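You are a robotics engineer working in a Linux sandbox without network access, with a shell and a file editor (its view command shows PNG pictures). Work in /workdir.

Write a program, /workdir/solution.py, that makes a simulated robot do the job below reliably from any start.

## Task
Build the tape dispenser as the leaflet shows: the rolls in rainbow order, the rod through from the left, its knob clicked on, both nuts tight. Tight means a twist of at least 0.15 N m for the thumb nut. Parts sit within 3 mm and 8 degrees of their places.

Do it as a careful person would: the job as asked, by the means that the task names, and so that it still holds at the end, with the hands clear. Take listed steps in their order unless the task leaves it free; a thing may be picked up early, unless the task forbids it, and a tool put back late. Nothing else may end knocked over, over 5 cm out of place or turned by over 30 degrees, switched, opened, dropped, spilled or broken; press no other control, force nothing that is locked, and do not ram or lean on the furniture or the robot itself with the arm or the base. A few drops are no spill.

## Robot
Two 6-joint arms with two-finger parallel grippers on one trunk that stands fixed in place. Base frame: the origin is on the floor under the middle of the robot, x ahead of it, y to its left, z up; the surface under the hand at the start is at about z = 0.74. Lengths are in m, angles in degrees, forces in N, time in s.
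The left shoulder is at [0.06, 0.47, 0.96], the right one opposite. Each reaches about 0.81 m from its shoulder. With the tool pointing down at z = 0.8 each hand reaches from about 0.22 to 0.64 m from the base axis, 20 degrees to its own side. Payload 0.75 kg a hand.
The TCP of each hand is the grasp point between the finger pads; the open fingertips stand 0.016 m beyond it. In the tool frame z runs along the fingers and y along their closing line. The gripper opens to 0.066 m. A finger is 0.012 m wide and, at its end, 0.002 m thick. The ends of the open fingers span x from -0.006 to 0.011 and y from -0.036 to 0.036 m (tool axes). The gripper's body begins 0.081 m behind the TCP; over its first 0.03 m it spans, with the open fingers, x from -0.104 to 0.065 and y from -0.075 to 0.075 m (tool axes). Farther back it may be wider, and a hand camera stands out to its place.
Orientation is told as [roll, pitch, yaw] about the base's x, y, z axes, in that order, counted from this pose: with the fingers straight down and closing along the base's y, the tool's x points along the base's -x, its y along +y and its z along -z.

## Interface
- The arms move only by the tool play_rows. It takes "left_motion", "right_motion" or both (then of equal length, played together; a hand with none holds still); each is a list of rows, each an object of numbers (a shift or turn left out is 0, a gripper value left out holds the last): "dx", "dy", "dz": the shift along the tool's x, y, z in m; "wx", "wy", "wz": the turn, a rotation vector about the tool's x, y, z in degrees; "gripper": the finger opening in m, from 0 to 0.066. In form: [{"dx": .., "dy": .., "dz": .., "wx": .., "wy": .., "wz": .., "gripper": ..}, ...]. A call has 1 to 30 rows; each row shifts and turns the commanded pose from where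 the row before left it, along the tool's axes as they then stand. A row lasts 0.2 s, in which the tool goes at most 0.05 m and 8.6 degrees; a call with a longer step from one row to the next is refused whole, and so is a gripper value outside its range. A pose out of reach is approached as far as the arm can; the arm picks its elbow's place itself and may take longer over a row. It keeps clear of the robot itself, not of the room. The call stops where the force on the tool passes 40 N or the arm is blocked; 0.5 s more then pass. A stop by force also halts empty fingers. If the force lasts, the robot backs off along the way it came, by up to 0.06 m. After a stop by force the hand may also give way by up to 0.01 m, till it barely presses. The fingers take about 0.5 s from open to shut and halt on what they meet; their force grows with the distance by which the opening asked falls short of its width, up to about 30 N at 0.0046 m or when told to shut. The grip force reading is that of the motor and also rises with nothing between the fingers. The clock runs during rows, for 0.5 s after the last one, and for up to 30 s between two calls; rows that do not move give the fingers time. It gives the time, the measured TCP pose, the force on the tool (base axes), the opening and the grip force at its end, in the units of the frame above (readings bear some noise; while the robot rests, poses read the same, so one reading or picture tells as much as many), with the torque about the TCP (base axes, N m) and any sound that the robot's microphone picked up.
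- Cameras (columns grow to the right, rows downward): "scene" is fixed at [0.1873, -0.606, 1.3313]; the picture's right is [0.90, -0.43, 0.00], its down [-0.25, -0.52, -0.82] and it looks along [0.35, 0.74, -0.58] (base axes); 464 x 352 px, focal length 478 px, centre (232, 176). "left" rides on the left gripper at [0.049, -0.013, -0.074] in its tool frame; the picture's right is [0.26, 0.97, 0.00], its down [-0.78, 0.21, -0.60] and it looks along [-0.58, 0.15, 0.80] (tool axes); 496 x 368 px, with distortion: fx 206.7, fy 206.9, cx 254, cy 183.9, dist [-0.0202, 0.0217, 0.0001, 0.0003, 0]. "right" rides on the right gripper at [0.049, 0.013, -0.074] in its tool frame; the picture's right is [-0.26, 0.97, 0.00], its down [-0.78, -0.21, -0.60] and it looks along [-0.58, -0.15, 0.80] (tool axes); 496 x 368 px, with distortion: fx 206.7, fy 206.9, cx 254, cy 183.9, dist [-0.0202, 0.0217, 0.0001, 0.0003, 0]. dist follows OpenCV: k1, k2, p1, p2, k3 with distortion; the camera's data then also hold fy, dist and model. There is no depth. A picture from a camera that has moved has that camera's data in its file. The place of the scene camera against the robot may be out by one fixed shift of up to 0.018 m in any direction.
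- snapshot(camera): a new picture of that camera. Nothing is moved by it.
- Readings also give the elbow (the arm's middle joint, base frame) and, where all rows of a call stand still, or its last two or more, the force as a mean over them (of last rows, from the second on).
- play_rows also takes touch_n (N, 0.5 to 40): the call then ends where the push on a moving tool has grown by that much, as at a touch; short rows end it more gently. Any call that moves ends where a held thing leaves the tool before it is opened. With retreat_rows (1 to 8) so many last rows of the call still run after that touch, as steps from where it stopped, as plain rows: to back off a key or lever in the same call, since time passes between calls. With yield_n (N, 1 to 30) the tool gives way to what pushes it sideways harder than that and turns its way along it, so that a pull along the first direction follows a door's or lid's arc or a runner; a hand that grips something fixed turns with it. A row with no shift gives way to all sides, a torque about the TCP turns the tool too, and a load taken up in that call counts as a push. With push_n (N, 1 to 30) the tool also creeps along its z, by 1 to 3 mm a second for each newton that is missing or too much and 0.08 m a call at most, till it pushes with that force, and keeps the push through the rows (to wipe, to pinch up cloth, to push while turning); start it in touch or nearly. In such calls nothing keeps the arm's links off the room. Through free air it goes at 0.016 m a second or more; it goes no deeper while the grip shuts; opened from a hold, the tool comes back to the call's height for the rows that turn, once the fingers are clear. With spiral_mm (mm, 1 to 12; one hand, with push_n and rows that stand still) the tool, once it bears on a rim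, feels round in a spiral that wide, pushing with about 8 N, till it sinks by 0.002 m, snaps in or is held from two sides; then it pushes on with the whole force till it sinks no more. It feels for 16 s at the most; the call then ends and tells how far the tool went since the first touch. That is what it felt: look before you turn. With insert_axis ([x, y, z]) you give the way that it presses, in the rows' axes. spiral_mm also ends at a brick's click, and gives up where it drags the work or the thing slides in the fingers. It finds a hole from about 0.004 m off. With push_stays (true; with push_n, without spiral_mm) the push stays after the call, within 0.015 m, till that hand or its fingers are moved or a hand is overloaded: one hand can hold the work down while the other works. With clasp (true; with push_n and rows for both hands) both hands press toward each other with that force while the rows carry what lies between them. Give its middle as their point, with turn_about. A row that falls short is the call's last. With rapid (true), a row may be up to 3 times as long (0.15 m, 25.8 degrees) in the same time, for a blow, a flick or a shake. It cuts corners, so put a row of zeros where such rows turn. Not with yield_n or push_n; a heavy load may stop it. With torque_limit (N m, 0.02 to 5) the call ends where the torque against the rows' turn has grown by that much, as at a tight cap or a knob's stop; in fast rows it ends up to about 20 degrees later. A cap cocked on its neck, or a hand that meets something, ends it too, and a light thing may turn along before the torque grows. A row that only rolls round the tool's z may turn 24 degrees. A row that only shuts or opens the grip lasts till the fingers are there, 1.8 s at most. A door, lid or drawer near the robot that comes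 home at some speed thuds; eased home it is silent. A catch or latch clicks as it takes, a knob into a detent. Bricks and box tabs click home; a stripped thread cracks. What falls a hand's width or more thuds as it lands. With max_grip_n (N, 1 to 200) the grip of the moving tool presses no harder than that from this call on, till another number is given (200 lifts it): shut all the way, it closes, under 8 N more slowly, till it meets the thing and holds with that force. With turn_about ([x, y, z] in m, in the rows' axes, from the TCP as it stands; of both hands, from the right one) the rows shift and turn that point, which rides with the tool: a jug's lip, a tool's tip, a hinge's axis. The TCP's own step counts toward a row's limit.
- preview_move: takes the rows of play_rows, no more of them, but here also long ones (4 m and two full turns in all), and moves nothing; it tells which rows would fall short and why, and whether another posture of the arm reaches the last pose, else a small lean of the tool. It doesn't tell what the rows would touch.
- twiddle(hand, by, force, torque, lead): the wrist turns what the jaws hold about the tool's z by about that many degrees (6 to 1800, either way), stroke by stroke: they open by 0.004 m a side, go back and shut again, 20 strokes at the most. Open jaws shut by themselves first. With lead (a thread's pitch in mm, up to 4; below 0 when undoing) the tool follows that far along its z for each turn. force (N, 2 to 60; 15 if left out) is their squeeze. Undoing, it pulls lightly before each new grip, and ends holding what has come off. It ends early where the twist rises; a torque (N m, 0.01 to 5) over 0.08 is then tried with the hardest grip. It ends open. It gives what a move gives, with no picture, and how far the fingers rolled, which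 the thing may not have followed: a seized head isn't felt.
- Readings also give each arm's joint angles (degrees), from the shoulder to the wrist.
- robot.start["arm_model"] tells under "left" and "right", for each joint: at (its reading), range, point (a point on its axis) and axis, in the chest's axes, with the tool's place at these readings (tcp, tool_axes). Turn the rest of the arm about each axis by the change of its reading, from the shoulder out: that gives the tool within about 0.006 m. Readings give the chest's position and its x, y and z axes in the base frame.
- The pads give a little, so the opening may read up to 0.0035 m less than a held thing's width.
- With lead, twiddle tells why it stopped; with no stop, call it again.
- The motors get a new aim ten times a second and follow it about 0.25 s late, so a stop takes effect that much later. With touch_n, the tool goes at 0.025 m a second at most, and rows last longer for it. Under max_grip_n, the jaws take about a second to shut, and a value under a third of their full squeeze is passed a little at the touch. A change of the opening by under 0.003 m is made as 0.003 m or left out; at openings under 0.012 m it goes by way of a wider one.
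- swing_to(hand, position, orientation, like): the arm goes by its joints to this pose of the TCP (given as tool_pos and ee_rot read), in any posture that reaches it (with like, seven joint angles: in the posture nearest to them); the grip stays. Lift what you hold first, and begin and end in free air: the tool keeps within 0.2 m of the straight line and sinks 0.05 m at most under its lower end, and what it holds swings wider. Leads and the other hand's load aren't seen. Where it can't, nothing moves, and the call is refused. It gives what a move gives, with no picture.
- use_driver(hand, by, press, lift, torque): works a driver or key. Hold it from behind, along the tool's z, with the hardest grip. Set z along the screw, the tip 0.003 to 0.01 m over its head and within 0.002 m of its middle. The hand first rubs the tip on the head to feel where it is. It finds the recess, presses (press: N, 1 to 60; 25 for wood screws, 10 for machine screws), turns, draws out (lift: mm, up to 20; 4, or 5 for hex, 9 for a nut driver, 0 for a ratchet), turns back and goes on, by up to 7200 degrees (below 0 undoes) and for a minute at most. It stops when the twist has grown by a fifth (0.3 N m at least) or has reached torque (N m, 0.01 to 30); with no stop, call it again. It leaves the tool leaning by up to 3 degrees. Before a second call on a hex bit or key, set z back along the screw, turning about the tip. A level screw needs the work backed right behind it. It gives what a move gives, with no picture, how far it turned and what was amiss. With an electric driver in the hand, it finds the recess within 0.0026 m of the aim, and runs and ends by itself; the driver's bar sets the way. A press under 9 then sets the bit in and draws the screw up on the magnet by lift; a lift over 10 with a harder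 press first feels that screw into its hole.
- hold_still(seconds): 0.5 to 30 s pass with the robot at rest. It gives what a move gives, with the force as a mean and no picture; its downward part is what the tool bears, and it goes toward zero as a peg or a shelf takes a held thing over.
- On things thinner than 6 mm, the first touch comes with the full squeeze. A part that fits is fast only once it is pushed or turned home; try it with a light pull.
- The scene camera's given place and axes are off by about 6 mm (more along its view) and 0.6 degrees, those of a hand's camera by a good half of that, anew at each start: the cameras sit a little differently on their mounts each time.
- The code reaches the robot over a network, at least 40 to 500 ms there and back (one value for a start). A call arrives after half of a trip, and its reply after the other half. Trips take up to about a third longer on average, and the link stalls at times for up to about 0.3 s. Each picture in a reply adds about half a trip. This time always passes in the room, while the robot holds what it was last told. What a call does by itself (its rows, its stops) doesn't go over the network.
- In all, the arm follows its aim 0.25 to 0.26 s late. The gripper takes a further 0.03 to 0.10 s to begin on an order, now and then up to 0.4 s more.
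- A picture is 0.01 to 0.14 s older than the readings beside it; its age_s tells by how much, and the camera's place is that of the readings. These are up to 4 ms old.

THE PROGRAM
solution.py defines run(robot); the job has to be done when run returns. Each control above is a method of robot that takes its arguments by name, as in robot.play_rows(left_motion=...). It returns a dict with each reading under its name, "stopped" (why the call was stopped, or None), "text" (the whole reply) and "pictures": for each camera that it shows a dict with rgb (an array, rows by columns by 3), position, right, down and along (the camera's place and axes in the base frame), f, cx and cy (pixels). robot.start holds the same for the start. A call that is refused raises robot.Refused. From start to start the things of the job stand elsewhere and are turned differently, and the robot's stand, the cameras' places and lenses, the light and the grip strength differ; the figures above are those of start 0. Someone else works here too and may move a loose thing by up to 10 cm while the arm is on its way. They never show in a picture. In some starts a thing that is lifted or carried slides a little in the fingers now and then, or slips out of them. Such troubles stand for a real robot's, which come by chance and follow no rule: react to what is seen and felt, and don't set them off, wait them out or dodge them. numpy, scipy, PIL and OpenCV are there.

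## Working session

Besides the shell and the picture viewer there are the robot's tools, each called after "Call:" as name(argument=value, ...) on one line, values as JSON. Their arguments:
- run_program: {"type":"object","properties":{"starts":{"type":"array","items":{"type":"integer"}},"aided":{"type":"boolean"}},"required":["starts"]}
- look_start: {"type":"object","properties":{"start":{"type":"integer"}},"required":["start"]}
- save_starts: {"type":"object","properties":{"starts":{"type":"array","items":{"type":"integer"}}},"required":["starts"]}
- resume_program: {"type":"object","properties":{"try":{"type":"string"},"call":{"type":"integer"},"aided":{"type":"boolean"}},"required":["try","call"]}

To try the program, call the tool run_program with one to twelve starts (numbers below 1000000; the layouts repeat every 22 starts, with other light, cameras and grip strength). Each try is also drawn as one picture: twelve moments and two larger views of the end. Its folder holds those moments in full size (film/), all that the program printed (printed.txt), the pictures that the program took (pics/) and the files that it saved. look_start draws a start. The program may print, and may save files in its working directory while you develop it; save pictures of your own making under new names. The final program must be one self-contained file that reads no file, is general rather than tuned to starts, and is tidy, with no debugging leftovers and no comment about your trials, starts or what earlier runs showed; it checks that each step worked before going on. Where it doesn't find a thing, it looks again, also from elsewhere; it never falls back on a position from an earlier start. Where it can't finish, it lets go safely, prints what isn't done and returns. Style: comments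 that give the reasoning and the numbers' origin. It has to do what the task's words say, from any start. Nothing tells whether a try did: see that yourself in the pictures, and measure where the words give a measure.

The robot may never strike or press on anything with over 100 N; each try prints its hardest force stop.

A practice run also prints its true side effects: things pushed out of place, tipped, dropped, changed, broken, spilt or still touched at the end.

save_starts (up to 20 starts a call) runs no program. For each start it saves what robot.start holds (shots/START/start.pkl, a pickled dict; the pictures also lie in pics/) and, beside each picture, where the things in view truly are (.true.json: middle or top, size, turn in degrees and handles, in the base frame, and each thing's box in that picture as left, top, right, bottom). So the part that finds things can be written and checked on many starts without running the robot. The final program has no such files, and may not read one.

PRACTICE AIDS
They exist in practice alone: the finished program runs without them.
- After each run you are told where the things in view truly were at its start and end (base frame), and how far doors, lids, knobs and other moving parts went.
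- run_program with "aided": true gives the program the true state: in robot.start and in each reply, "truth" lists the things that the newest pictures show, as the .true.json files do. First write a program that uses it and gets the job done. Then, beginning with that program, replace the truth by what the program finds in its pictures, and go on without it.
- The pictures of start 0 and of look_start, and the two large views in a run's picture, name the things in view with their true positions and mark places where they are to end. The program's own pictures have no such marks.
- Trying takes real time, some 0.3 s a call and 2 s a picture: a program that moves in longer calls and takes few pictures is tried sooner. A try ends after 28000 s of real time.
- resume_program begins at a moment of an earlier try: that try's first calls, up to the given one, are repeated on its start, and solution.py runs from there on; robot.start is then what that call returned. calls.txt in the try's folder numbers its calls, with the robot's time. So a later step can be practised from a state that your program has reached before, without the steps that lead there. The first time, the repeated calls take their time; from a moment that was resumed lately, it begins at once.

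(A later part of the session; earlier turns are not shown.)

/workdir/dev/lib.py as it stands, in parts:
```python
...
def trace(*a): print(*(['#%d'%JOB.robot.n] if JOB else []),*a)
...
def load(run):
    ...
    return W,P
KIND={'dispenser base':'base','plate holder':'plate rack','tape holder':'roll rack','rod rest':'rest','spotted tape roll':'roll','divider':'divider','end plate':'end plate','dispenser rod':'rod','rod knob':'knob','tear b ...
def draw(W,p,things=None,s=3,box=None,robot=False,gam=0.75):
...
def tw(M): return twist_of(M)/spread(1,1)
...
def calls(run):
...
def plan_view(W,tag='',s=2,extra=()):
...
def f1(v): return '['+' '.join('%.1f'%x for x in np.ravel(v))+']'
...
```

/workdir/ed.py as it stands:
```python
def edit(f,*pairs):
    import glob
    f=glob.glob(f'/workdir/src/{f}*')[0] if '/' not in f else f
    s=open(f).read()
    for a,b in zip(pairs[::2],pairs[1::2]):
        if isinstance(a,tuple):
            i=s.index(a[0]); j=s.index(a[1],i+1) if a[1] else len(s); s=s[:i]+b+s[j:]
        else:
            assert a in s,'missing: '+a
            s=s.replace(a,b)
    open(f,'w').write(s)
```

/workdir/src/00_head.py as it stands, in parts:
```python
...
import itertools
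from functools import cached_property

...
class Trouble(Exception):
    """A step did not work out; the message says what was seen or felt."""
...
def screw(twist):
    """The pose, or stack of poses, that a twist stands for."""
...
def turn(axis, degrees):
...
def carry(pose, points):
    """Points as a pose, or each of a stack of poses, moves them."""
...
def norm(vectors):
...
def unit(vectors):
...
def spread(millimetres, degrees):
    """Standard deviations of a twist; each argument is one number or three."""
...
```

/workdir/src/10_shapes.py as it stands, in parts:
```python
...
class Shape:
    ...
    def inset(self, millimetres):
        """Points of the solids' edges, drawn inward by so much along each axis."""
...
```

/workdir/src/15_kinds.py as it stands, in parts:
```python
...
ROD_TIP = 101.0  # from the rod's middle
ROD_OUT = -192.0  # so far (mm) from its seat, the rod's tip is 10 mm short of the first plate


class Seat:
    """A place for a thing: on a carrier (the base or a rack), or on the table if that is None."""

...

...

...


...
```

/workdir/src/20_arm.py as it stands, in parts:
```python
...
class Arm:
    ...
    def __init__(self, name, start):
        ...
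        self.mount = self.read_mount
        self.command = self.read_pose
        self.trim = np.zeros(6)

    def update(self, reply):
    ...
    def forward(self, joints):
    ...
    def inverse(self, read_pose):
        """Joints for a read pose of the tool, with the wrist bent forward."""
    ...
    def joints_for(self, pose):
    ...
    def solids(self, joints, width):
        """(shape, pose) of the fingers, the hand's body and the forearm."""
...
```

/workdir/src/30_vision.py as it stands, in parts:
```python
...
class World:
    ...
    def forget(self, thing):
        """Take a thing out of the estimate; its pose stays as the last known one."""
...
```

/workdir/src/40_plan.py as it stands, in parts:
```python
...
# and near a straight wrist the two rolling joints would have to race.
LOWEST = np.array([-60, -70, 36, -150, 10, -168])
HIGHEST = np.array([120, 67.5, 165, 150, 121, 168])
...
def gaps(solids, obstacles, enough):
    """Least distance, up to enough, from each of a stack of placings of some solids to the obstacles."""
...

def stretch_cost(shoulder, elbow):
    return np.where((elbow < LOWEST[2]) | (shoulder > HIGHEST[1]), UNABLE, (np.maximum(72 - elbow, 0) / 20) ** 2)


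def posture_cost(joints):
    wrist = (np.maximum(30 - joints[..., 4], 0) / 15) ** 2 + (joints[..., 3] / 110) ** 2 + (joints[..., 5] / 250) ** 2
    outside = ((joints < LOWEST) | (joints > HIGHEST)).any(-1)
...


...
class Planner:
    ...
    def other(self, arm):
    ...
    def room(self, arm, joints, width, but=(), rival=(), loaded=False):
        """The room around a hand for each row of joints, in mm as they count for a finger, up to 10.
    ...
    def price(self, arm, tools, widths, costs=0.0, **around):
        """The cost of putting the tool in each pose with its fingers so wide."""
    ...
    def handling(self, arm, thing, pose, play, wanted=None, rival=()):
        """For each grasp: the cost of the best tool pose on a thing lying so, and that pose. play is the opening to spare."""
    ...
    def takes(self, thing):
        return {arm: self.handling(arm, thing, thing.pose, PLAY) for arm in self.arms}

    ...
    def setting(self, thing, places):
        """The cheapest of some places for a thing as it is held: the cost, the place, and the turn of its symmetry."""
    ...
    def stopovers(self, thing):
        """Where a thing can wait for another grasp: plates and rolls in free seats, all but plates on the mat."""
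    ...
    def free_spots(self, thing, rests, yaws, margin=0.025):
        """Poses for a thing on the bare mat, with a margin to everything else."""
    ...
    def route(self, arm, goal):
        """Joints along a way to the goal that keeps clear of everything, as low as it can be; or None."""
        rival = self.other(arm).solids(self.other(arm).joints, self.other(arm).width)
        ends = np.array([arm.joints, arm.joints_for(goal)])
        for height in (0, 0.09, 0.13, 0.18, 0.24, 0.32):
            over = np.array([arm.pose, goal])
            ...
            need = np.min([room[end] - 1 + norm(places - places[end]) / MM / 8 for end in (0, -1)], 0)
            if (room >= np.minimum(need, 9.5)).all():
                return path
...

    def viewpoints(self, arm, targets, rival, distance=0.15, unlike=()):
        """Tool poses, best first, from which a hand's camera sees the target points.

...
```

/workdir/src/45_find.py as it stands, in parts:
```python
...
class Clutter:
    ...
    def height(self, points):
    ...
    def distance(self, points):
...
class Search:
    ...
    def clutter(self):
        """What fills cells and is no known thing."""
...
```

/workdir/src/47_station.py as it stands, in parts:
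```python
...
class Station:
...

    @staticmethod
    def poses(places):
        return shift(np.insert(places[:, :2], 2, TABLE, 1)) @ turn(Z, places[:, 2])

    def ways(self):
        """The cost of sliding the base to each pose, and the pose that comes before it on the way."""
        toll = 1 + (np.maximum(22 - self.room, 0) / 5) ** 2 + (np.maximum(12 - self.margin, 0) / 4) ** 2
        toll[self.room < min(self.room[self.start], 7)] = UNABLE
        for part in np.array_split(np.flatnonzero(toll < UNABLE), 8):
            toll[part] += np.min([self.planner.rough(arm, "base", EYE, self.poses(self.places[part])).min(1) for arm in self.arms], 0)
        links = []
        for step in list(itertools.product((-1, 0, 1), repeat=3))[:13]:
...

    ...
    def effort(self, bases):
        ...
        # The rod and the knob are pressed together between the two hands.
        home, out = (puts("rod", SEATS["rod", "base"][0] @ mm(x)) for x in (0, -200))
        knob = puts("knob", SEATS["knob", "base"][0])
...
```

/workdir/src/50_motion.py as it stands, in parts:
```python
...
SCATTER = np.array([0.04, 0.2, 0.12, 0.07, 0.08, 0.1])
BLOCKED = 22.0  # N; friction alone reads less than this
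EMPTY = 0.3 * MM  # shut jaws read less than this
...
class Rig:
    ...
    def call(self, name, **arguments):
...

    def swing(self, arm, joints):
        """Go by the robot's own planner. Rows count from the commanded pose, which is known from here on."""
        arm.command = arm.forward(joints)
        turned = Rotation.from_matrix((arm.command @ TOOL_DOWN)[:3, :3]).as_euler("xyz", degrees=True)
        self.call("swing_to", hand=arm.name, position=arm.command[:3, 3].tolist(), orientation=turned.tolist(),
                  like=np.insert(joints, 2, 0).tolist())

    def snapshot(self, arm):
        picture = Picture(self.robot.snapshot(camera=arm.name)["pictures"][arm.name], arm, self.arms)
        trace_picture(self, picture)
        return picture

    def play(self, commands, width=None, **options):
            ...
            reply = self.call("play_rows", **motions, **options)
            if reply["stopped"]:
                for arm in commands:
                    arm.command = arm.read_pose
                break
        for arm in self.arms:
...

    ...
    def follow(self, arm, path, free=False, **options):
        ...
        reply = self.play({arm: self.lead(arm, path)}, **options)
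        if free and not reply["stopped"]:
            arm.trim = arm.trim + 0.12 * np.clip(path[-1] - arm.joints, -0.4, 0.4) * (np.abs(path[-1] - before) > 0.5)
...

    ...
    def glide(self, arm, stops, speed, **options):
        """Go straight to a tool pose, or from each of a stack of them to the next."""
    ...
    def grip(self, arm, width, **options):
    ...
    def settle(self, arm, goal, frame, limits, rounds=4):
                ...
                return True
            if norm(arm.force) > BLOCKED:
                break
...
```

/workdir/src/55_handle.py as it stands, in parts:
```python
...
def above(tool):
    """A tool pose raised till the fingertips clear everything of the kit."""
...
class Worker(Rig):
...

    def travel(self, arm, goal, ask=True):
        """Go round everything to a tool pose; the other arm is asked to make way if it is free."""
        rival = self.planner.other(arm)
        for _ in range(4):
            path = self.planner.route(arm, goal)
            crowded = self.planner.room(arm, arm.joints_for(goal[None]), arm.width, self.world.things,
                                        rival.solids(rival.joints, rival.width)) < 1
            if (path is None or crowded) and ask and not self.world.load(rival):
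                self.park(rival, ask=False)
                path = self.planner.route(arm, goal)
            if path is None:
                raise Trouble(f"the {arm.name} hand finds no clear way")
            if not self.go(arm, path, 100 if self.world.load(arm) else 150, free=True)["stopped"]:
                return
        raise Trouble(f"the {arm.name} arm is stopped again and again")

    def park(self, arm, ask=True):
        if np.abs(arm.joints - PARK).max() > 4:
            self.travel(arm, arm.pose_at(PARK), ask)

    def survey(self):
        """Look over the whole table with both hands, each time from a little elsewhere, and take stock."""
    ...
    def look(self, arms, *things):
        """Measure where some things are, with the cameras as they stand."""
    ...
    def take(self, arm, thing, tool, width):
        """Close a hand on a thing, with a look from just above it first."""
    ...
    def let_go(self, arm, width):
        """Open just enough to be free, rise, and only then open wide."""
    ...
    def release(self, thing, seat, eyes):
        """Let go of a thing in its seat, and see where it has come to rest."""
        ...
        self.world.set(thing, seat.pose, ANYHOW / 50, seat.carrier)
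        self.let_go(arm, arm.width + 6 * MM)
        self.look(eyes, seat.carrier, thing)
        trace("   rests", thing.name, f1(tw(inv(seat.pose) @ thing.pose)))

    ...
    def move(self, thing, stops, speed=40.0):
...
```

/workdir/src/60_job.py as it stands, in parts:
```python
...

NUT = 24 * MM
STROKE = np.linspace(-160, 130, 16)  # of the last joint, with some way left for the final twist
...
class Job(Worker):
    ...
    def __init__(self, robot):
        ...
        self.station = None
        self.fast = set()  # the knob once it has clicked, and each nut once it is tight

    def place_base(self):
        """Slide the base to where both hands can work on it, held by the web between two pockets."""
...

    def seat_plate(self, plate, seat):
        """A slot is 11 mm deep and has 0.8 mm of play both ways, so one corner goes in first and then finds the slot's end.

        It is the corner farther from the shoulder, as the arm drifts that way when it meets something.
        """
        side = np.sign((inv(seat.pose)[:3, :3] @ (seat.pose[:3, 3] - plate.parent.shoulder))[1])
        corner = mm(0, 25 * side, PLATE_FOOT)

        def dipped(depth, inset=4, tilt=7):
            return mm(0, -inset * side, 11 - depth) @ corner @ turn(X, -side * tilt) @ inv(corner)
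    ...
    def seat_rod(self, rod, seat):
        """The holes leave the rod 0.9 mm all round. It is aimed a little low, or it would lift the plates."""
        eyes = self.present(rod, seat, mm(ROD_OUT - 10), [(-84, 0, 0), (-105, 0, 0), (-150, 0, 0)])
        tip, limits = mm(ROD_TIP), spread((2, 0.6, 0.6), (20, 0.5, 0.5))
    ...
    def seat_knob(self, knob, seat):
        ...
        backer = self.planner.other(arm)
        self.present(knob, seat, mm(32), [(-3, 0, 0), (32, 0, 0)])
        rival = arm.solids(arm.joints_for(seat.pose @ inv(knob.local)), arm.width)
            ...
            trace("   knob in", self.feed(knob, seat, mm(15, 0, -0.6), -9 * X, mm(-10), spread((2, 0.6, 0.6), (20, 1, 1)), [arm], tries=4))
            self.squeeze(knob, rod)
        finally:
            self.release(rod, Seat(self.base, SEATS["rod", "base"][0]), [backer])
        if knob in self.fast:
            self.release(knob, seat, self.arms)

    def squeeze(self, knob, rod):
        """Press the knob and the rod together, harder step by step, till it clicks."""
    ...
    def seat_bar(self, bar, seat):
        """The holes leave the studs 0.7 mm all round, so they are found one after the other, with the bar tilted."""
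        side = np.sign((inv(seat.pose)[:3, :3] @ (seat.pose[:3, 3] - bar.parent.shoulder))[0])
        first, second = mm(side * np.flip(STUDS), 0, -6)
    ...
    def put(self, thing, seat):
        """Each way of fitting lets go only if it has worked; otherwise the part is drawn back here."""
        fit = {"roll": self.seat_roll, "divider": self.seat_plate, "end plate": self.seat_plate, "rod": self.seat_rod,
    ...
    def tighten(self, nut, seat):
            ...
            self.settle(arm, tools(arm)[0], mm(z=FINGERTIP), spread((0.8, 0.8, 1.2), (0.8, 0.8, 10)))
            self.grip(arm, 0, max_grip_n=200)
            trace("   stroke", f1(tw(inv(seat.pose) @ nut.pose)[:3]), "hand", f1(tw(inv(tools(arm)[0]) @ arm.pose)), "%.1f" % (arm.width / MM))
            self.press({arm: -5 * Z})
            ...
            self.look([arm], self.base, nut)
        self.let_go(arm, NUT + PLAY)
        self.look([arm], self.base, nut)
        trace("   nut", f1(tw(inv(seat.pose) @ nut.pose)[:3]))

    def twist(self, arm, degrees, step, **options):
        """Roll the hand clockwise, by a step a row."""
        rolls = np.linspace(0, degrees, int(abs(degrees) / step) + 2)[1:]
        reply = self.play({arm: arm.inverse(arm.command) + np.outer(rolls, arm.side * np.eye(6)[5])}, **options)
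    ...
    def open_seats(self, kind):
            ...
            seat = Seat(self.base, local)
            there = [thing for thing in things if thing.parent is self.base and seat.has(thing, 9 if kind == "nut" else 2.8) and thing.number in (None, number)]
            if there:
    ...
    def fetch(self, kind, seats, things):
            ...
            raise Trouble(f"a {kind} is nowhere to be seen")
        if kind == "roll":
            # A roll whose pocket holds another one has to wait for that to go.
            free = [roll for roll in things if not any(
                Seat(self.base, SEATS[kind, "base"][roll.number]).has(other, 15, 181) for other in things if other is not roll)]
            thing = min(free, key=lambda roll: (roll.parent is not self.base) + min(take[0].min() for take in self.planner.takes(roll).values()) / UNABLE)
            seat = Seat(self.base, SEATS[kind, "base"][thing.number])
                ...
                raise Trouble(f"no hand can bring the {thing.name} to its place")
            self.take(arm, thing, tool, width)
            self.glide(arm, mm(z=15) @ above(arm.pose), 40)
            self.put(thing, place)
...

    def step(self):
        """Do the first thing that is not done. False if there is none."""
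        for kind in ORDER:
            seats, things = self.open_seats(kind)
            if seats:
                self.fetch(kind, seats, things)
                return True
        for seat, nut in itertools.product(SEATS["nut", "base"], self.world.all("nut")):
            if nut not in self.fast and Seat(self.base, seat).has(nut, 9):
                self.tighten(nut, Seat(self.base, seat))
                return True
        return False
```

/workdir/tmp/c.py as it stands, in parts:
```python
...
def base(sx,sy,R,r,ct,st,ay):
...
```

```bash
cd /workdir && python3 - <<'E'
import sys; sys.path.insert(0,'dev')
from lib import *
for run,ns,a in (('017_start0',range(55,71),'right'),('017_start5',range(79,87),'left')):
    L=calls(run)
    for n in ns:
        r=L[n]['r']
        if a+'_motion' in L[n]['k']: print(n,len(L[n]['k'][a+'_motion']),r[a+'_joint angles'],r[a+'_tool_pos'],r[a+'_force'],r['stopped'] and r['stopped'][:20])
L=calls('017_start7')
for n in range(245,274):
    r=L[n]['r']; a='right'
    if a+'_motion' in L[n]['k']: print(n,len(L[n]['k'][a+'_motion']),r[a+'_joint angles'],r[a+'_tool_pos'],r[a+'_force'],[v for k,v in r.items() if 'reach' in k])
E
sed -n '/#244 ==/,/#275/p' runs/017_start7/out.txt | cut -c1-150; grep -c 'would meet' runs/017*/out.txt
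```

```text
55 18 [72.7, 67.8, 0.0, 33.9, -18.9, 74.7, 80.5] [0.3009, 0.0926, 0.7678] [-10.9, -35.8, 5.1] None
56 1 [72.7, 67.8, 0.0, 34.0, -19.0, 74.5, 80.8] [0.3009, 0.0931, 0.7676] [10.0, 31.0, 0.3] None
57 11 [72.7, 63.1, 0.0, 30.7, -18.5, 82.0, 78.0] [0.3015, 0.093, 0.8334] [-1.5, -4.5, -8.3] None
58 1 [72.6, 63.1, 0.0, 29.8, -18.4, 82.5, 77.7] [0.3022, 0.0942, 0.8389] [-4.3, -8.5, -7.2] None
67 30 [71.4, 60.6, 0.0, 30.8, -18.0, 82.8, 76.2] [0.3133, 0.0894, 0.8587] [-11.2, -33.2, -1.6] stopped in row 3 (ri
68 30 [70.4, 58.6, 0.0, 32.3, -17.6, 82.4, 75.1] [0.3216, 0.0846, 0.8718] [-11.0, -30.8, -1.2] stopped in row 3 (ri
69 30 [69.1, 56.1, 0.0, 33.9, -17.4, 81.9, 73.6] [0.3328, 0.079, 0.8891] [-11.7, -32.2, -3.5] stopped in row 3 (ri
70 29 [68.0, 53.8, 0.0, 35.3, -17.3, 81.8, 72.2] [0.3423, 0.0724, 0.9054] [-13.7, -33.0, -5.3] stopped in row 3 (ri
81 3 [71.1, 66.1, 0.0, 29.4, -12.6, 54.6, 27.8] [0.319, -0.1782, 0.8291] [-9.9, 24.5, -1.2] None
82 6 [71.1, 66.3, 0.0, 30.1, -12.8, 53.4, 27.9] [0.3199, -0.1785, 0.8239] [2.9, -8.7, 5.5] None
83 18 [71.4, 63.6, 0.0, 34.5, -15.5, 48.6, 30.3] [0.3225, -0.1831, 0.8365] [-11.1, 34.6, 1.2] stopped in row 10 (l
86 5 [71.2, 68.3, 0.0, 23.0, -13.1, 57.7, 27.7] [0.3229, -0.1837, 0.8419] [-10.6, 29.8, 0.8] None
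245 30 [61.7, 11.5, 0.0, 111.8, 0.1, 56.9, -151.0] [0.2344, -0.1452, 0.8777] [5.5, 12.3, -6.5] []
246 5 [61.4, 12.8, 0.0, 115.7, 0.0, 51.6, -160.6] [0.2316, -0.155, 0.8527] [2.1, 2.2, 5.8] []
248 6 [61.5, 16.1, 0.0, 116.3, -0.4, 48.0, -160.6] [0.2329, -0.1538, 0.8297] [-1.2, -2.7, 3.4] []
249 3 [61.6, 16.1, 0.0, 116.3, -0.4, 48.5, -160.5] [0.2315, -0.1552, 0.8296] [-2.1, -6.6, 2.8] []
250 3 [61.5, 16.1, 0.0, 116.3, 0.1, 48.2, -160.8] [0.2312, -0.1534, 0.8295] [-2.6, -5.1, 2.6] []
251 3 [61.4, 16.2, 0.0, 116.3, 0.1, 48.4, -160.8] [0.2314, -0.1548, 0.8291] [-4.9, -6.6, 2.2] []
252 3 [61.6, 16.2, 0.0, 116.3, -0.2, 48.4, -160.4] [0.2313, -0.1545, 0.829] [-1.8, -2.6, 3.5] []
253 6 [61.5, 17.6, 0.0, 117.1, 0.2, 45.4, -160.9] [0.2313, -0.1531, 0.817] [0.8, 1.2, 5.5] []
254 3 [61.5, 17.7, 0.0, 117.1, 0.2, 45.6, -160.9] [0.2308, -0.154, 0.8164] [-3.3, -4.0, 2.9] []
255 3 [61.4, 17.8, 0.0, 117.1, 0.2, 45.4, -161.0] [0.2316, -0.1537, 0.8162] [-3.4, -4.6, 2.9] []
256 3 [61.4, 17.9, 0.0, 117.1, -0.1, 45.7, -160.8] [0.2317, -0.155, 0.8157] [-2.0, -4.0, 3.1] []
257 3 [61.4, 17.9, 0.0, 117.1, -0.1, 45.5, -160.8] [0.232, -0.1545, 0.8156] [0.7, 0.9, 4.5] []
258 3 [61.4, 17.9, 0.0, 117.1, -0.1, 45.9, -160.8] [0.2315, -0.156, 0.8156] [-2.7, -5.3, 1.4] []
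259 3 [61.4, 17.9, 0.0, 117.1, 0.0, 45.4, -160.8] [0.232, -0.154, 0.8152] [-1.9, -4.1, 2.1] []
260 3 [61.4, 17.9, 0.0, 117.1, 0.0, 45.7, -160.8] [0.2312, -0.1551, 0.8153] [1.8, 2.8, 3.8] []
261 3 [61.5, 17.9, 0.0, 117.1, 0.0, 45.7, -160.8] [0.2311, -0.1552, 0.8152] [-1.1, -3.5, 2.5] []
262 1 [61.5, 17.9, 0.0, 117.1, 0.0, 45.6, -160.8] [0.2313, -0.1549, 0.8152] [-1.1, -3.5, 2.1] []
263 4 [61.5, 17.9, 0.0, 117.1, 0.0, 45.6, -161.2] [0.2312, -0.155, 0.815] [3.0, 5.5, 2.3] []
264 30 [61.3, 17.9, 0.0, 117.4, 0.3, 45.6, 73.2] [0.2307, -0.1568, 0.8141] [-1.2, -0.9, -1.2] []
265 7 [61.3, 17.9, 0.0, 117.4, 0.2, 45.7, 128.4] [0.2304, -0.1573, 0.8141] [2.4, 2.6, -0.1] []
266 4 [61.3, 17.9, 0.0, 117.4, 0.4, 45.8, 128.0] [0.2303, -0.1575, 0.814] [-0.7, 0.7, -9.4] []
267 1 [61.2, 17.9, 0.0, 117.3, 0.3, 45.8, 128.0] [0.231, -0.1571, 0.8146] [-0.1, 2.0, -8.6] []
268 30 [61.2, 17.7, 0.0, 117.2, 0.0, 45.7, -105.0] [0.2322, -0.156, 0.8161] [4.4, 7.9, -7.5] []
269 7 [61.2, 17.6, 0.0, 117.2, 0.5, 45.7, -160.0] [0.2314, -0.1553, 0.8166] [1.6, 4.3, -6.3] []
271 3 [64.2, 14.6, 0.0, 122.1, -0.3, 43.2, -160.6] [0.2085, -0.1646, 0.8177] [8.9, 11.7, -6.9] []
272 3 [64.2, 14.5, 0.0, 122.1, -0.3, 43.3, -160.3] [0.2082, -0.1651, 0.8178] [5.3, 1.8, -5.3] ["row 1 (row 1: the arm would meet the robot's body; short by 0.004 m and 1.0 degrees)"]
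273 3 [64.2, 14.5, 0.0, 122.1, -0.3, 43.3, -160.5] [0.2084, -0.1651, 0.818] [8.0, 9.4, -3.3] []
#244 == STATE  t=526 cpu=27 mem=254
#247    see r base 0.98/86 d1.0,0.2 | nut 0.92/37 d0.6,0.7
#262    stroke [-0.0 -0.4 6.4] hand [2.1 -0.1 -4.7 0.6 0.9 -0.4] 0.0
#265       twist 290 q6 128 [-0.13, 0.12, -0.04] [2.4 2.6 -0.1]
#269       twist -288 q6 -160 [-0.1, -0.01, 0.07] [1.6 4.3 -6.3]
#270    LOW base 0.37/49 [0.3 0.2 0.0 -0.0 -0.0 -0.4]
#270    see r base 0.37/49 d0.4,0.4 | base 9.00/0 d29.1,4.9 | nut 0.81/42 d0.4,0.9
   #272 play_rows {'right hand out of reach, approached as far as the arm can': "row 1 (row 1: the arm would meet the robot's body; short by 0.004 m a
#275    stroke [-0.2 -0.1 6.1] hand [4.8 1.1 -7.9 0.5 1.4 -0.1] 0.0
runs/017_start0/out.txt:0
runs/017_start1/out.txt:0
runs/017_start11/out.txt:0
runs/017_start18/out.txt:0
runs/017_start2/out.txt:0
runs/017_start5/out.txt:0
runs/017_start7/out.txt:1
runs/017_start9/out.txt:0
```

```bash
cd /workdir && python3 - <<'E'
import sys; sys.path.insert(0,'dev')
from lib import *
L=calls('017_start7'); last=None
for n in range(140,290):
    r=L[n]['r']
    for t in r.get('truth',[]):
        if t['name']=='dispenser base':
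            x=(t['middle'],t.get('turn'))
            if x!=last: print(n,L[n]['name'],r.get('time_s'),{k:v for k,v in t.items() if k not in('name','size','box')})
            last=x
for n in (246,248,253,254): print(n,L[n]['r']['text'][:200].replace('\n',' | '), [k for k in L[n]['r'] if 'left' not in k and 'right_' not in k])
print(L[254]['k'])
E
grep '#209' runs/017_start7/out.txt; ./v 7 0 247 270 209
```

```text
#209    LOW base 0.21/164 [-1.7 -0.3 -0.0 -0.0 -0.0 -0.1]
#209    see r base 0.21/164 d1.7,0.1 | base 9.00/0 d3.8,0.3 | nut 0.89/38 d0.6,0.1Traceback (most recent call last):
  File "<stdin>", line 8, in <module>
KeyError: 'middle'
```

View /workdir/tmp/a.png

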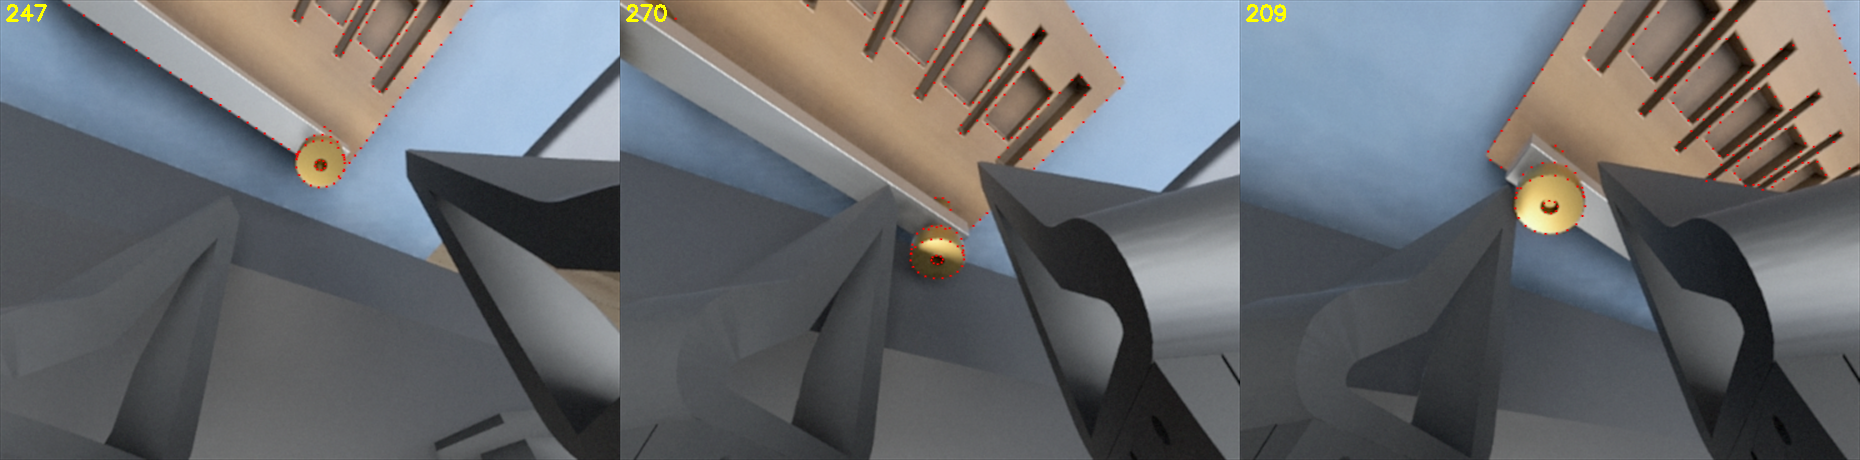

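```bash
cd /workdir && python3 - <<'E'
import sys; sys.path.insert(0,'dev')
from lib import *
L=calls('017_start7'); last=None
print(L[0]['r']['truth'][0])
for n in range(230,290):
    r=L[n]['r']
    for t in r.get('truth',[]):
        if t['name']=='dispenser base':
            x={k:v for k,v in t.items() if k not in('name','size','box')}
            if x!=last: print(n,L[n]['name'],r.get('time_s'),str(x)[:120])
            last=x
job=pickle.load(open('runs/017_start7/state0244.pkl','rb')); a=job.arms[1]; C=a.command
for n in range(245,274):
    for row in L[n]['k'].get('right_motion',[]): C=C@screw(np.array([row.get(k,0) for k in("dx","dy","dz","wx","wy","wz")])*spread(1000,1))
    if 'right_motion' in L[n]['k']: a.update(L[n]['r']); print(n,a.inverse(C)-a.joints,L[n]['r']['right_width'],L[n]['r']['right_force'],L[n]['r']['right_wrist_torque'])
E
```

```text
{'name': 'dispenser base', 'centre': [0.394, -0.132, 0.767], 'size': [0.19, 0.12, 0.054], 'yaw': 130.0, 'tilt': 0, 'foot_top_z': [0.74, 0.794]}
230 snapshot None {'centre': [0.281, -0.088, 0.767], 'yaw': -100.0, 'tilt': 0, 'foot_top_z': [0.74, 0.794]}
235 play_rows 505.7 {'centre': [0.281, -0.089, 0.767], 'yaw': -101.0, 'tilt': 0, 'foot_top_z': [0.74, 0.794]}
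237 play_rows 513.0 {'centre': [0.28, -0.088, 0.767], 'yaw': -100.0, 'tilt': 0, 'foot_top_z': [0.74, 0.794]}
239 play_rows 519.9 {'centre': [0.28, -0.088, 0.767], 'yaw': -101.0, 'tilt': 0, 'foot_top_z': [0.74, 0.794]}
240 play_rows 521.3 {'centre': [0.28, -0.089, 0.767], 'yaw': -100.0, 'tilt': 0, 'foot_top_z': [0.74, 0.794]}
262 play_rows 554.6 {'centre': [0.264, -0.098, 0.767], 'yaw': -102.0, 'tilt': 0, 'foot_top_z': [0.74, 0.794]}
267 play_rows 568.5 {'centre': [0.256, -0.104, 0.767], 'yaw': -105.0, 'tilt': 0, 'foot_top_z': [0.74, 0.794]}
268 play_rows 575.2 {'centre': [0.256, -0.105, 0.767], 'yaw': -105.0, 'tilt': 0, 'foot_top_z': [0.74, 0.794]}
245 [ 0.14 -1.09  0.40 -0.24  0.13  0.24] 0.0659 [5.5, 12.3, -6.5] [0.27, -0.06, -0.07]
246 [ 0.20  1.24  0.01 -0.19  0.15  0.37] 0.0659 [2.1, 2.2, 5.8] [-0.32, 0.14, 0.0]
248 [ 0.38  0.94  0.34 -0.01 -0.11  0.65] 0.033 [-1.2, -2.7, 3.4] [0.08, -0.1, 0.05]
249 [ 0.31  1.02 -0.04  0.01  0.11  0.75] 0.033 [-2.1, -6.6, 2.8] [0.34, -0.15, 0.04]
250 [ 0.14  1.03 -0.07 -0.03  0.11  0.67] 0.033 [-2.6, -5.1, 2.6] [-0.04, -0.01, 0.07]
251 [ 0.25  0.96 -0.09 -0.23  0.27  0.63] 0.033 [-4.9, -6.6, 2.2] [0.25, -0.1, -0.03]
252 [ 0.23  0.89 -0.03 -0.08  0.13  0.44] 0.033 [-1.8, -2.6, 3.5] [0.13, 0.05, -0.02]
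253 [ 0.33  1.16 -0.03 -0.30  0.40  0.97] 0.033 [0.8, 1.2, 5.5] [-0.25, 0.12, -0.03]
254 [ 0.12  0.95 -0.03 -0.21  0.34  0.57] 0.033 [-3.3, -4.0, 2.9] [0.29, -0.22, 0.0]
255 [ 0.24  0.91  0.02 -0.31  0.28  0.76] 0.033 [-3.4, -4.6, 2.9] [0.25, -0.17, -0.03]
256 [ 0.40  0.84 -0.04 -0.23  0.30  0.90] 0.033 [-2.0, -4.0, 3.1] [0.13, 0.02, -0.03]
257 [ 0.39  0.81 -0.00 -0.14  0.27  0.88] 0.033 [0.7, 0.9, 4.5] [-0.32, 0.11, 0.02]
258 [ 0.37  0.82 -0.03  0.03  0.02  0.74] 0.033 [-2.7, -5.3, 1.4] [0.32, -0.14, 0.0]
259 [ 0.34  0.75 -0.01 -0.01  0.15  0.69] 0.033 [-1.9, -4.1, 2.1] [0.21, -0.17, 0.06]
260 [ 0.35  0.82 -0.10 -0.15  0.36  0.77] 0.033 [1.8, 2.8, 3.8] [-0.37, 0.14, 0.05]
261 [ 0.40  0.77 -0.13 -0.40  0.17  0.92] 0.033 [-1.1, -3.5, 2.5] [-0.19, 0.08, 0.07]
262 [ 0.39  0.77 -0.13 -0.35  0.26  0.88] 0.0 [-1.1, -3.5, 2.1] [-0.04, -0.04, 0.07]
263 [ 0.05  0.22  0.42 -0.02 -0.06  0.43] 0.0 [3.0, 5.5, 2.3] [-0.16, 0.03, -0.02]
264 [ 0.17  0.22  0.16 -0.15 -0.05  0.98] 0.0 [-1.2, -0.9, -1.2] [0.26, -0.25, 0.14]
265 [ 0.15  0.25  0.11 -0.10 -0.13  0.78] 0.0 [2.4, 2.6, -0.1] [-0.13, 0.12, -0.04]
266 [ 0.16 -0.95 -0.20 -0.26 -0.06  0.50] 0.0 [-0.7, 0.7, -9.4] [0.27, -0.07, -0.13]
267 [ 0.16 -0.89 -0.15 -0.09 -0.02  0.28] 0.033 [-0.1, 2.0, -8.6] [0.27, -0.11, -0.04]
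268 [ 0.17 -0.70 -0.05  0.09  0.08 -0.31] 0.033 [4.4, 7.9, -7.5] [0.01, 0.1, -0.09]
269 [ 0.17 -0.66  0.01 -0.33 -0.02  0.15] 0.033 [1.6, 4.3, -6.3] [-0.1, -0.01, 0.07]
271 [ 0.83 -0.80  0.68 -0.08  0.16  0.22] 0.0328 [8.9, 11.7, -6.9] [-0.03, 0.15, -0.2]
272 [ 1.04  1.32 -0.04  0.03  0.99  0.42] 0.0328 [5.3, 1.8, -5.3] [0.37, 0.02, -0.15]
273 [ 1.11  1.33 -0.00  0.03  0.90  0.76] 0.0328 [8.0, 9.4, -3.3] [-0.26, 0.31, -0.09]
```

```bash
cd /workdir && cat >> dev/lib.py <<'E'
def state(run,n=-1):
    d=sorted(glob.glob(f'/workdir/runs/*{run}'))[-1]; F=sorted(glob.glob(d+'/state*.pkl'))
    return pickle.load(open(F[n] if n<0 else f'{d}/state{n:04d}.pkl','rb'))
def why(job,arm,q,width,but=(),rival=None):
    """what limits the room of a hand at these joints"""
    P=job.planner; S=arm.solids(q[None],width); out={}
    for t in job.world.things:
        if t not in but and t.parent not in job.arms: out[t.name]=min(out.get(t.name,99),gaps(S[:2],[(t.shape,t.pose)],.03)[0]/MM,gaps(S[2:],[(t.shape,t.pose)],.03)[0]/MM/2.5)
    out['beam']=min(gaps(S[:2],[(BEAM,EYE)],.03)[0]/MM,gaps(S[2:],[(BEAM,EYE)],.03)[0]/MM/2.5)
    o=P.other(arm); out['rival']=(gaps(S,rival or o.solids(o.joints,o.width),.06)[0]/MM-15)/3
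    for nm,G in(('fingers',S[:2]),('body',S[2:])):
        p=np.hstack([carry(M,h.points) for s,M in G for h in s.hulls])[0]; out['clutter '+nm]=(p[:,2]-job.world.clutter.height(p)).min()/MM
    out['table']=(p[:,2].min()-TABLE)/MM*.4
    return f1(q)+' '+', '.join('%s %.1f'%kv for kv in out.items() if kv[1]<9.9)
E
python3 - <<'E'
import sys; sys.path.insert(0,'dev')
from lib import *
job=state('017_start2'); a=job.arms[0]
for q in np.linspace(a.joints,PARK,8): print(why(job,a,q,a.width))
for h in (0.13,.24,.32):
    p=a.pose.copy(); p[2,3]=TABLE+h; print(h,why(job,a,a.joints_for(p),a.width))
job=state('017_start9'); P=job.planner; rod=job.world.all('rod')[0]; seat=Seat(job.base,SEATS['rod','base'][0])
for a in job.arms:
    print(a.name,'take',P.takes(rod)[a][0][:5],'home',P.handling(a,rod,seat.pose,3*MM)[0][:5],'out',P.handling(a,rod,seat.pose@mm(ROD_OUT),0)[0][:5])
a=job.arms[0]
for pose in (seat.pose,seat.pose@mm(ROD_OUT)):
  for t in P.handling(a,rod,pose,0)[1][:5]: print(why(job,a,a.joints_for(t),.025,[rod]))
cv2.imwrite('tmp/a.png',np.hstack([plan_view(state(r).world,r) for r in('017_start2','017_start9')]))
E
```

```text
[28.6 11.4 126.8 30.9 44.8 -84.8] rival 3.8
[25.2 6.2 125.8 26.5 49.8 -72.7] rival 7.4
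[21.8 1.0 124.9 22.1 54.8 -60.5] 
[18.5 -4.2 123.9 17.7 59.9 -48.4] 
[15.1 -9.4 122.9 13.3 64.9 -36.3] 
[11.7 -14.6 121.9 8.8 69.9 -24.2] 
[8.4 -19.8 121.0 4.4 75.0 -12.1] 
[5.0 -25.0 120.0 0.0 80.0 0.0] 
0.13 [28.5 5.8 124.7 27.8 51.5 -79.9] rival 4.0
0.24 [28.5 -5.0 113.7 23.0 71.4 -69.7] rival 9.9
0.32 [28.5 -8.0 101.3 22.0 85.6 -63.9] 
left take [    4.94  1000.00     2.02     6.57     1.52] home [    3.96  1000.00     1.07  1000.00     0.75] out [ 1000.00  1000.00  1000.00  1000.00  1000.00]
right take [ 1000.00  1000.00  1000.00  1000.00  1000.00] home [ 1000.00  1000.00  1000.00  1000.00  1000.00] out [ 1000.00  1000.00  1000.00  1000.00  1000.00]
[31.9 49.5 83.6 75.8 53.2 -144.0] base 5.2, plate rack 7.0, roll rack 6.8, end plate 5.4, divider 3.2, violet roll 7.4, red roll 2.9, blue roll 4.6, table 9.6
[31.1 56.6 67.1 60.8 67.7 65.9] base 8.7, roll rack -1.7, end plate 5.4, divider 7.9, green roll -2.8, violet roll -9.9, red roll -5.3, yellow roll 6.2, blue roll 2.4, table 3.9
[34.3 53.5 66.8 50.1 64.1 -104.9] end plate 5.3, red roll 6.4, blue roll 5.8
[33.9 53.8 67.0 50.2 64.1 74.5] roll rack 6.3, end plate 5.3, green roll 6.0, violet roll -2.4, red roll -2.0, blue roll 5.2
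[37.5 52.1 65.2 38.4 62.7 -95.1] end plate 5.4, blue roll 8.1
[10.5 56.1 68.0 56.6 76.1 -133.8] green roll -7.0, clutter body -13.7
[10.2 56.9 67.2 56.4 76.3 46.1] green roll -7.0, clutter body -60.9, table 2.3
[13.8 56.0 62.0 44.1 78.0 -117.0] roll rack 9.8, green roll -7.1
[12.7 51.6 72.4 49.7 67.9 50.1] green roll -7.2, violet roll 9.7, clutter body -34.6
[17.0 52.3 64.9 35.5 72.6 -111.7] green roll -7.1
```

View /workdir/tmp/a.png

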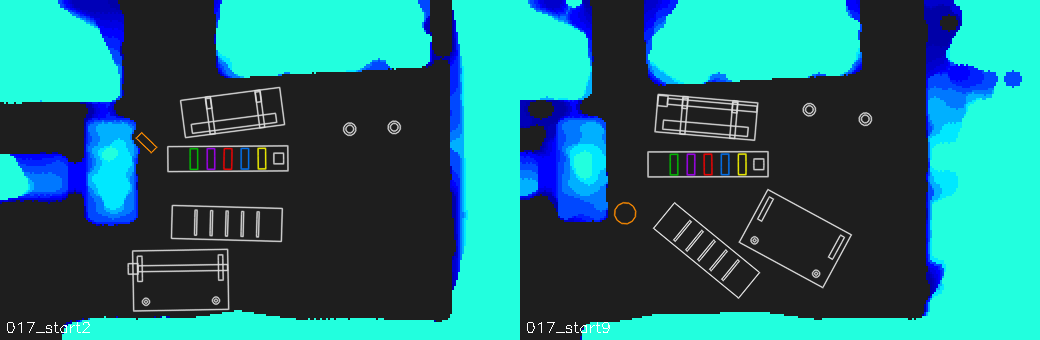

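```bash
cd /workdir
python3 - <<'E'
from ed import edit
edit('20','        self.command = self.read_pose\n','        self.command, self.in_step = self.read_pose, False  # the commanded pose, and whether it is known exactly\n')
edit('50',
('    def swing(','    def snapshot'),'''    def swing(self, arm, joints):
        """Go by the robot's own planner. Rows count from the commanded pose, which is known from here on."""
        command = arm.forward(joints + arm.lag(joints)[0])
        turned = Rotation.from_matrix((command @ TOOL_DOWN)[:3, :3]).as_euler("xyz", degrees=True)
        with suppress(self.robot.Refused):
            reply = self.call("swing_to", hand=arm.name, position=command[:3, 3].tolist(), orientation=turned.tolist(),
                              like=np.insert(joints, 2, 0).tolist())
            arm.command, arm.in_step = command, not reply["stopped"]

''',
'''            if reply["stopped"]:
                for arm in commands:
                    arm.command = arm.read_pose
                break''','''            if reply["stopped"] or "out of reach" in reply["text"]:
                for arm in commands:
                    arm.command, arm.in_step = arm.forward(arm.joints + arm.lag(arm.joints)[0]), False
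                break''',
'BLOCKED = 22.0  # N; friction alone reads less than this','BLOCKED = 18.0  # N upward; friction alone reads half of this',
'if norm(arm.force) > BLOCKED:','if arm.force[2] > BLOCKED:',
'if free and not reply["stopped"]:','if free and arm.in_step:')
edit('00','from functools','from contextlib import suppress\nfrom functools')
edit('40','[-60, -70, 36,','[-60, -70, 38,',
('def stretch_cost','def posture_cost'),'''def stretch_cost(shoulder, elbow):
    cost = (np.maximum(72 - elbow, 0) / 20) ** 2 + (np.maximum(50 - elbow, 0) / 5) ** 2
    return np.where((elbow < LOWEST[2]) | (shoulder > HIGHEST[1]), UNABLE, cost)


''',
'ends = np.array([arm.joints, arm.joints_for(goal)])\n','ends, best = np.array([arm.joints, arm.joints_for(goal)]), (np.inf, None)\n',
('            if (room >= np.minimum(need','    def viewpoints'),'''            lack = (np.minimum(need, 9.5) - room).max()
            if lack <= 0:
                return path
            if lack < best[0] and room.min() > min(room[0], room[-1], 4) - 1:
                best = lack, path
        return best[1]

''',
'        return {arm: self.handling(arm, thing, thing.pose, PLAY) for arm in self.arms}',
'''        """For each arm, the cost and the tool pose of each grasp. After mishaps, chance brings other grasps to the fore."""
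        takes = {arm: self.handling(arm, thing, thing.pose, PLAY) for arm in self.arms}
        return {arm: (costs + self.world.random.uniform(0, 2 * max(thing.mishaps - 1, 0), len(costs)), tools)
                for arm, (costs, tools) in takes.items()}''')
edit('30',"rainbow\n","rainbow\n        self.mishaps = 0\n")
edit('55',
('    def travel','    def park'),'''    def travel(self, arm, goal, ask=True):
        """Go round everything to a tool pose; the other arm is asked to make way if it is free."""
        rival = self.planner.other(arm)
        for attempt in range(8):
            path = self.planner.route(arm, goal)
            crowded = self.planner.room(arm, arm.joints_for(goal[None]), arm.width, self.world.things,
                                        rival.solids(rival.joints, rival.width)) < 1
            if (path is None or crowded) and ask and not self.world.load(rival):
                self.park(rival, ask=False)
                path = self.planner.route(arm, goal)
            if path is None:
                raise Trouble(f"the {arm.name} hand finds no clear way")
            if not self.go(arm, path, 50 if attempt else 100 if self.world.load(arm) else 150, free=True)["stopped"]:
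                if not arm.in_step:
                    self.swing(arm, path[-1])
                return
            if arm.joints[2] > 48:  # only a stretched arm mistakes its friction for a collision
                break
        raise Trouble(f"the {arm.name} arm is stopped on its way")

''',
'''        self.look(eyes, seat.carrier, thing)
        trace("   rests"''','''        neighbours = [other for other in self.world.all("roll") if 0 < norm(other.pose[:3, 3] - thing.pose[:3, 3]) < 30 * MM]
        self.look(eyes, seat.carrier, thing, *neighbours)
        trace("   rests"''')
edit('60',
'        self.fast = set()','        self.errand = None  # the part last taken, and where it was to go\n        self.fast = set()',
('        side = np.sign((inv(seat.pose)[:3, :3] @ (seat.pose[:3, 3] - plate','        def dipped'),'''        side = self.low_side(plate, seat, Y, 7)
        corner = mm(0, 25 * side, PLATE_FOOT)

''',
('''the slot's end.

        It is the corner''','        side = self.low'),'''the slot's end."""\n''',
'np.sign((inv(seat.pose)[:3, :3] @ (seat.pose[:3, 3] - bar.parent.shoulder))[0])','self.low_side(bar, seat, X, 4.5)',
'    def seat_plate(','''    @staticmethod
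    def low_side(thing, seat, axis, tilt):
        """Which end (+1 or -1 along an axis) of a tilted part is to go in first.

        If the arm reaches that far, it is the end away from the shoulder, as the arm drifts that way when it meets something.
        """
        arm, sides = thing.parent, np.array([1, -1])
        costs = posture_cost(arm.joints_for(seat.pose @ turn(np.cross(Z, axis), sides * tilt) @ inv(thing.local)))
        return sides[np.argmin(costs - 1.5 * sides * (seat.pose[:3, :3] @ axis @ unit(seat.pose[:3, 3] - arm.shoulder)))]

    def seat_plate(''',
'''            self.squeeze(knob, rod)
        finally:
            self.release(rod, Seat(self.base, SEATS["rod", "base"][0]), [backer])
        if knob in self.fast:
            self.release(knob, seat, self.arms)
''','''            self.squeeze(knob, rod)
            if knob in self.fast:
                self.release(knob, seat, [arm])
        finally:
            self.release(rod, Seat(self.base, SEATS["rod", "base"][0]), [backer])
''',
'; otherwise the part is drawn back here','',
'''            self.grip(arm, 0, max_grip_n=200)
''','''            if norm((arm.pose @ TIPS - tools(arm)[0] @ TIPS)[:3, 3]) > 2.2 * MM:  # the jaws' edges would flip it away
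                self.glide(arm, mm(z=(8, 0)) @ tools(arm)[0], 30)
                continue
            self.grip(arm, 0, max_grip_n=200)
            if arm.width < NUT - 4 * MM:
                break
''',
'''        trace("   nut", f1(tw(inv(seat.pose) @ nut.pose)[:3]))
''','''        trace("   nut", f1(tw(inv(seat.pose) @ nut.pose)[:3]))
        if nut not in self.fast or not seat.has(nut, 2.8, 15):
            self.fast.discard(nut)
            raise Trouble("a nut is not tight yet")
''',
'self.let_go(arm, NUT + PLAY)','self.let_go(arm, arm.width + 6 * MM)',
'''            self.take(arm, thing, tool, width)
            self.glide''','''            self.errand = thing, place
            self.take(arm, thing, tool, width)
            self.glide''',
'''        if kind == "roll":
''','''        things = [thing for thing in things if self.base.shape.hulls[0].distance(
            (inv(self.base.pose) @ thing.pose)[:3, 3] * (1, 1, 0)) < 10 * MM] or things  # what lies on the base is in the way
        if kind == "roll":
''',
'min(free, key=lambda roll: (roll.parent is not self.base) + min(take[0].min() for take in self.planner.takes(roll).values()) / UNABLE)',
'min(free or things, key=lambda roll: min(take[0].min() for take in self.planner.takes(roll).values()))',
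('    def step(self)',''),'''    def step(self):
        """Do the first thing that is not done. False if there is none."""
        for seat, nut in itertools.product(SEATS["nut", "base"], self.world.all("nut")):
            if nut not in self.fast and Seat(self.base, seat).has(nut, 9, 15):
                self.tighten(nut, Seat(self.base, seat))
                return True
        for kind in ORDER:
            seats, things = self.open_seats(kind)
            if seats:
                self.fetch(kind, seats, things)
                return True
        return False

    def withdraw(self, arm):
        """Take a hand out of the work, with the part that it holds, by the way it came."""
        thing = self.world.load(arm)
        if thing is self.base:
            self.world.forget(thing)
            self.let_go(arm, arm.width + 6 * MM)
        if thing and thing.kind in RUN_UP:
            offset = (inv(self.base.pose @ SEATS[thing.kind, "base"][0]) @ thing.pose)[:3, 3] / MM
            if norm(offset[1:]) < 12 and -0.2 < offset[0] / RUN_UP[thing.kind] < 1:
                self.move(thing, thing.pose @ mm(RUN_UP[thing.kind] - offset[0]), 20)
        if arm.pose[2, 3] < TABLE + 0.085:
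            self.glide(arm, above(arm.pose), 40)

    def unload(self, thing, attempt):
        """Get rid of a part that is still held after some trouble: in its place, else where it can be taken anew."""
        if attempt < 3:
            cost, place, _ = self.planner.setting(thing, [self.errand[1]] if attempt < 2 else self.planner.stopovers(thing))
            if cost < UNABLE:
                return self.put(thing, place)
            return self.unload(thing, attempt + 1)
        self.shed(thing)

    def shed(self, thing):
        """Lower a part onto the bare mat as it hangs in the hand, without needing to see it."""
        arm, hanging = thing.parent, thing.pose.copy()
        hanging[:3, 3] = 0
        hanging[2, 3] = -carry(hanging, thing.shape.inset(0))[:, 2].min()
        for margin in (0.04, 0.02, 0.005):
            tools = self.planner.free_spots(thing, hanging, np.arange(0, 360, 45), margin) @ inv(thing.local)
            costs = self.planner.price(arm, tools, WIDE, 20 * norm(tools[:, :2, 3] - (0.4, 0)))
            if costs.min(initial=UNABLE) < UNABLE:
                self.travel(arm, mm(z=50) @ tools[costs.argmin()])
                self.glide(arm, tools[costs.argmin()], 20)
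                self.world.forget(thing)
                return self.let_go(arm, WIDE)
        raise Trouble(f"there is no room to put the {thing.name} down")

    def build(self):
        """Work through the leaflet. After any trouble, and at the end, everything is looked over anew."""
        for arm in self.arms:
            self.swing(arm, PARK)
        attempt = 0
        for _ in range(ROUNDS):
            try:
                for arm in self.arms:
                    self.withdraw(arm)
                self.survey()
                trace_state(self, "survey")
                if self.base not in self.world.things:
                    raise Trouble("the base is nowhere to be seen")
                for thing in filter(None, map(self.world.load, self.arms)):
                    attempt += 1
                    self.unload(thing, attempt)
                attempt = 0
                if not any(thing.parent is self.base for thing in self.world.things):
                    self.place_base()
                if not self.step():
                    return
                while self.step():
                    trace_state(self, "")
                    pass
            except (Trouble, self.robot.Refused) as trouble:
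                print("Looking again:", trouble)
                trace_state(self, "trouble")
                if self.errand:
                    self.errand[0].mishaps += 1
''',
'seat.has(thing, 9 if kind == "nut" else 2.8)','(seat.has(thing, 9, 15) if kind == "nut" else seat.has(thing))',
'mm(ROD_OUT - 10)','mm(RUN_UP["rod"])','seat, mm(32), [','seat, mm(RUN_UP["knob"]), [',
'NUT = 24','ROUNDS = 24\nNUT = 24')
edit('15',('ROD_OUT =','class Seat'),'RUN_UP = {"rod": -200.0, "knob": 32.0}  # so far (mm) from its seat, either is 20 mm short of meeting anything\n\n\n')
edit('40','mm(ROD_OUT)','mm(RUN_UP["rod"])')
edit('47','(0, -200))','(0, RUN_UP["rod"]))')
E
cat tmp/d.py
```

```text
import sys; sys.path.insert(0,'/workdir/dev')
import lib
from lib import *
import resource
lib.trace=lambda *a:print(f1(a[1]*(1e3,1e3,1)),'%.0f'%a[3],end=' ')
for s in map(int,sys.argv[1:]):
    W,P=pickle.load(open(f'tmp/f{s}.pkl','rb')); pl=Planner(W); t=time.time(); print(s,end=' ')
    base=W.all('base')[0]; base.local=Station(pl).best_way()[-1]; t1=time.time()
    for kind in ('roll','divider','end plate','rod','knob','bar','nut'):
        print(kind[:3],end=':')
        for _ in range(12):
            seats=[x for x in free_seats(W,kind) if x.carrier is base] if _==0 else seats
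            things=W.all(kind) if _==0 else things
            if not things: break
            if kind=='roll': th=things[0]; seat=Seat(base,SEATS['roll','base'][th.number])
            else: th,seat=pl.pairing(things,seats); seats.remove(seat)
            things.remove(th)
            for n in range(3):
                c,arm,tool,w,place=pl.transfer(th,seat); print('%s%.0f%s'%(arm.name[0],c,' ' if place is seat else '>'+(place.carrier.kind[0] if place.carrier else 'm').upper()+'>'),end='')
                W.set(th,place.pose,ANYHOW,place.carrier)
                if place is seat: break
    print('%.0f+%.0fs'%(t1-t,time.time()-t1),resource.getrusage(0).ru_maxrss//1000,flush=True)
```

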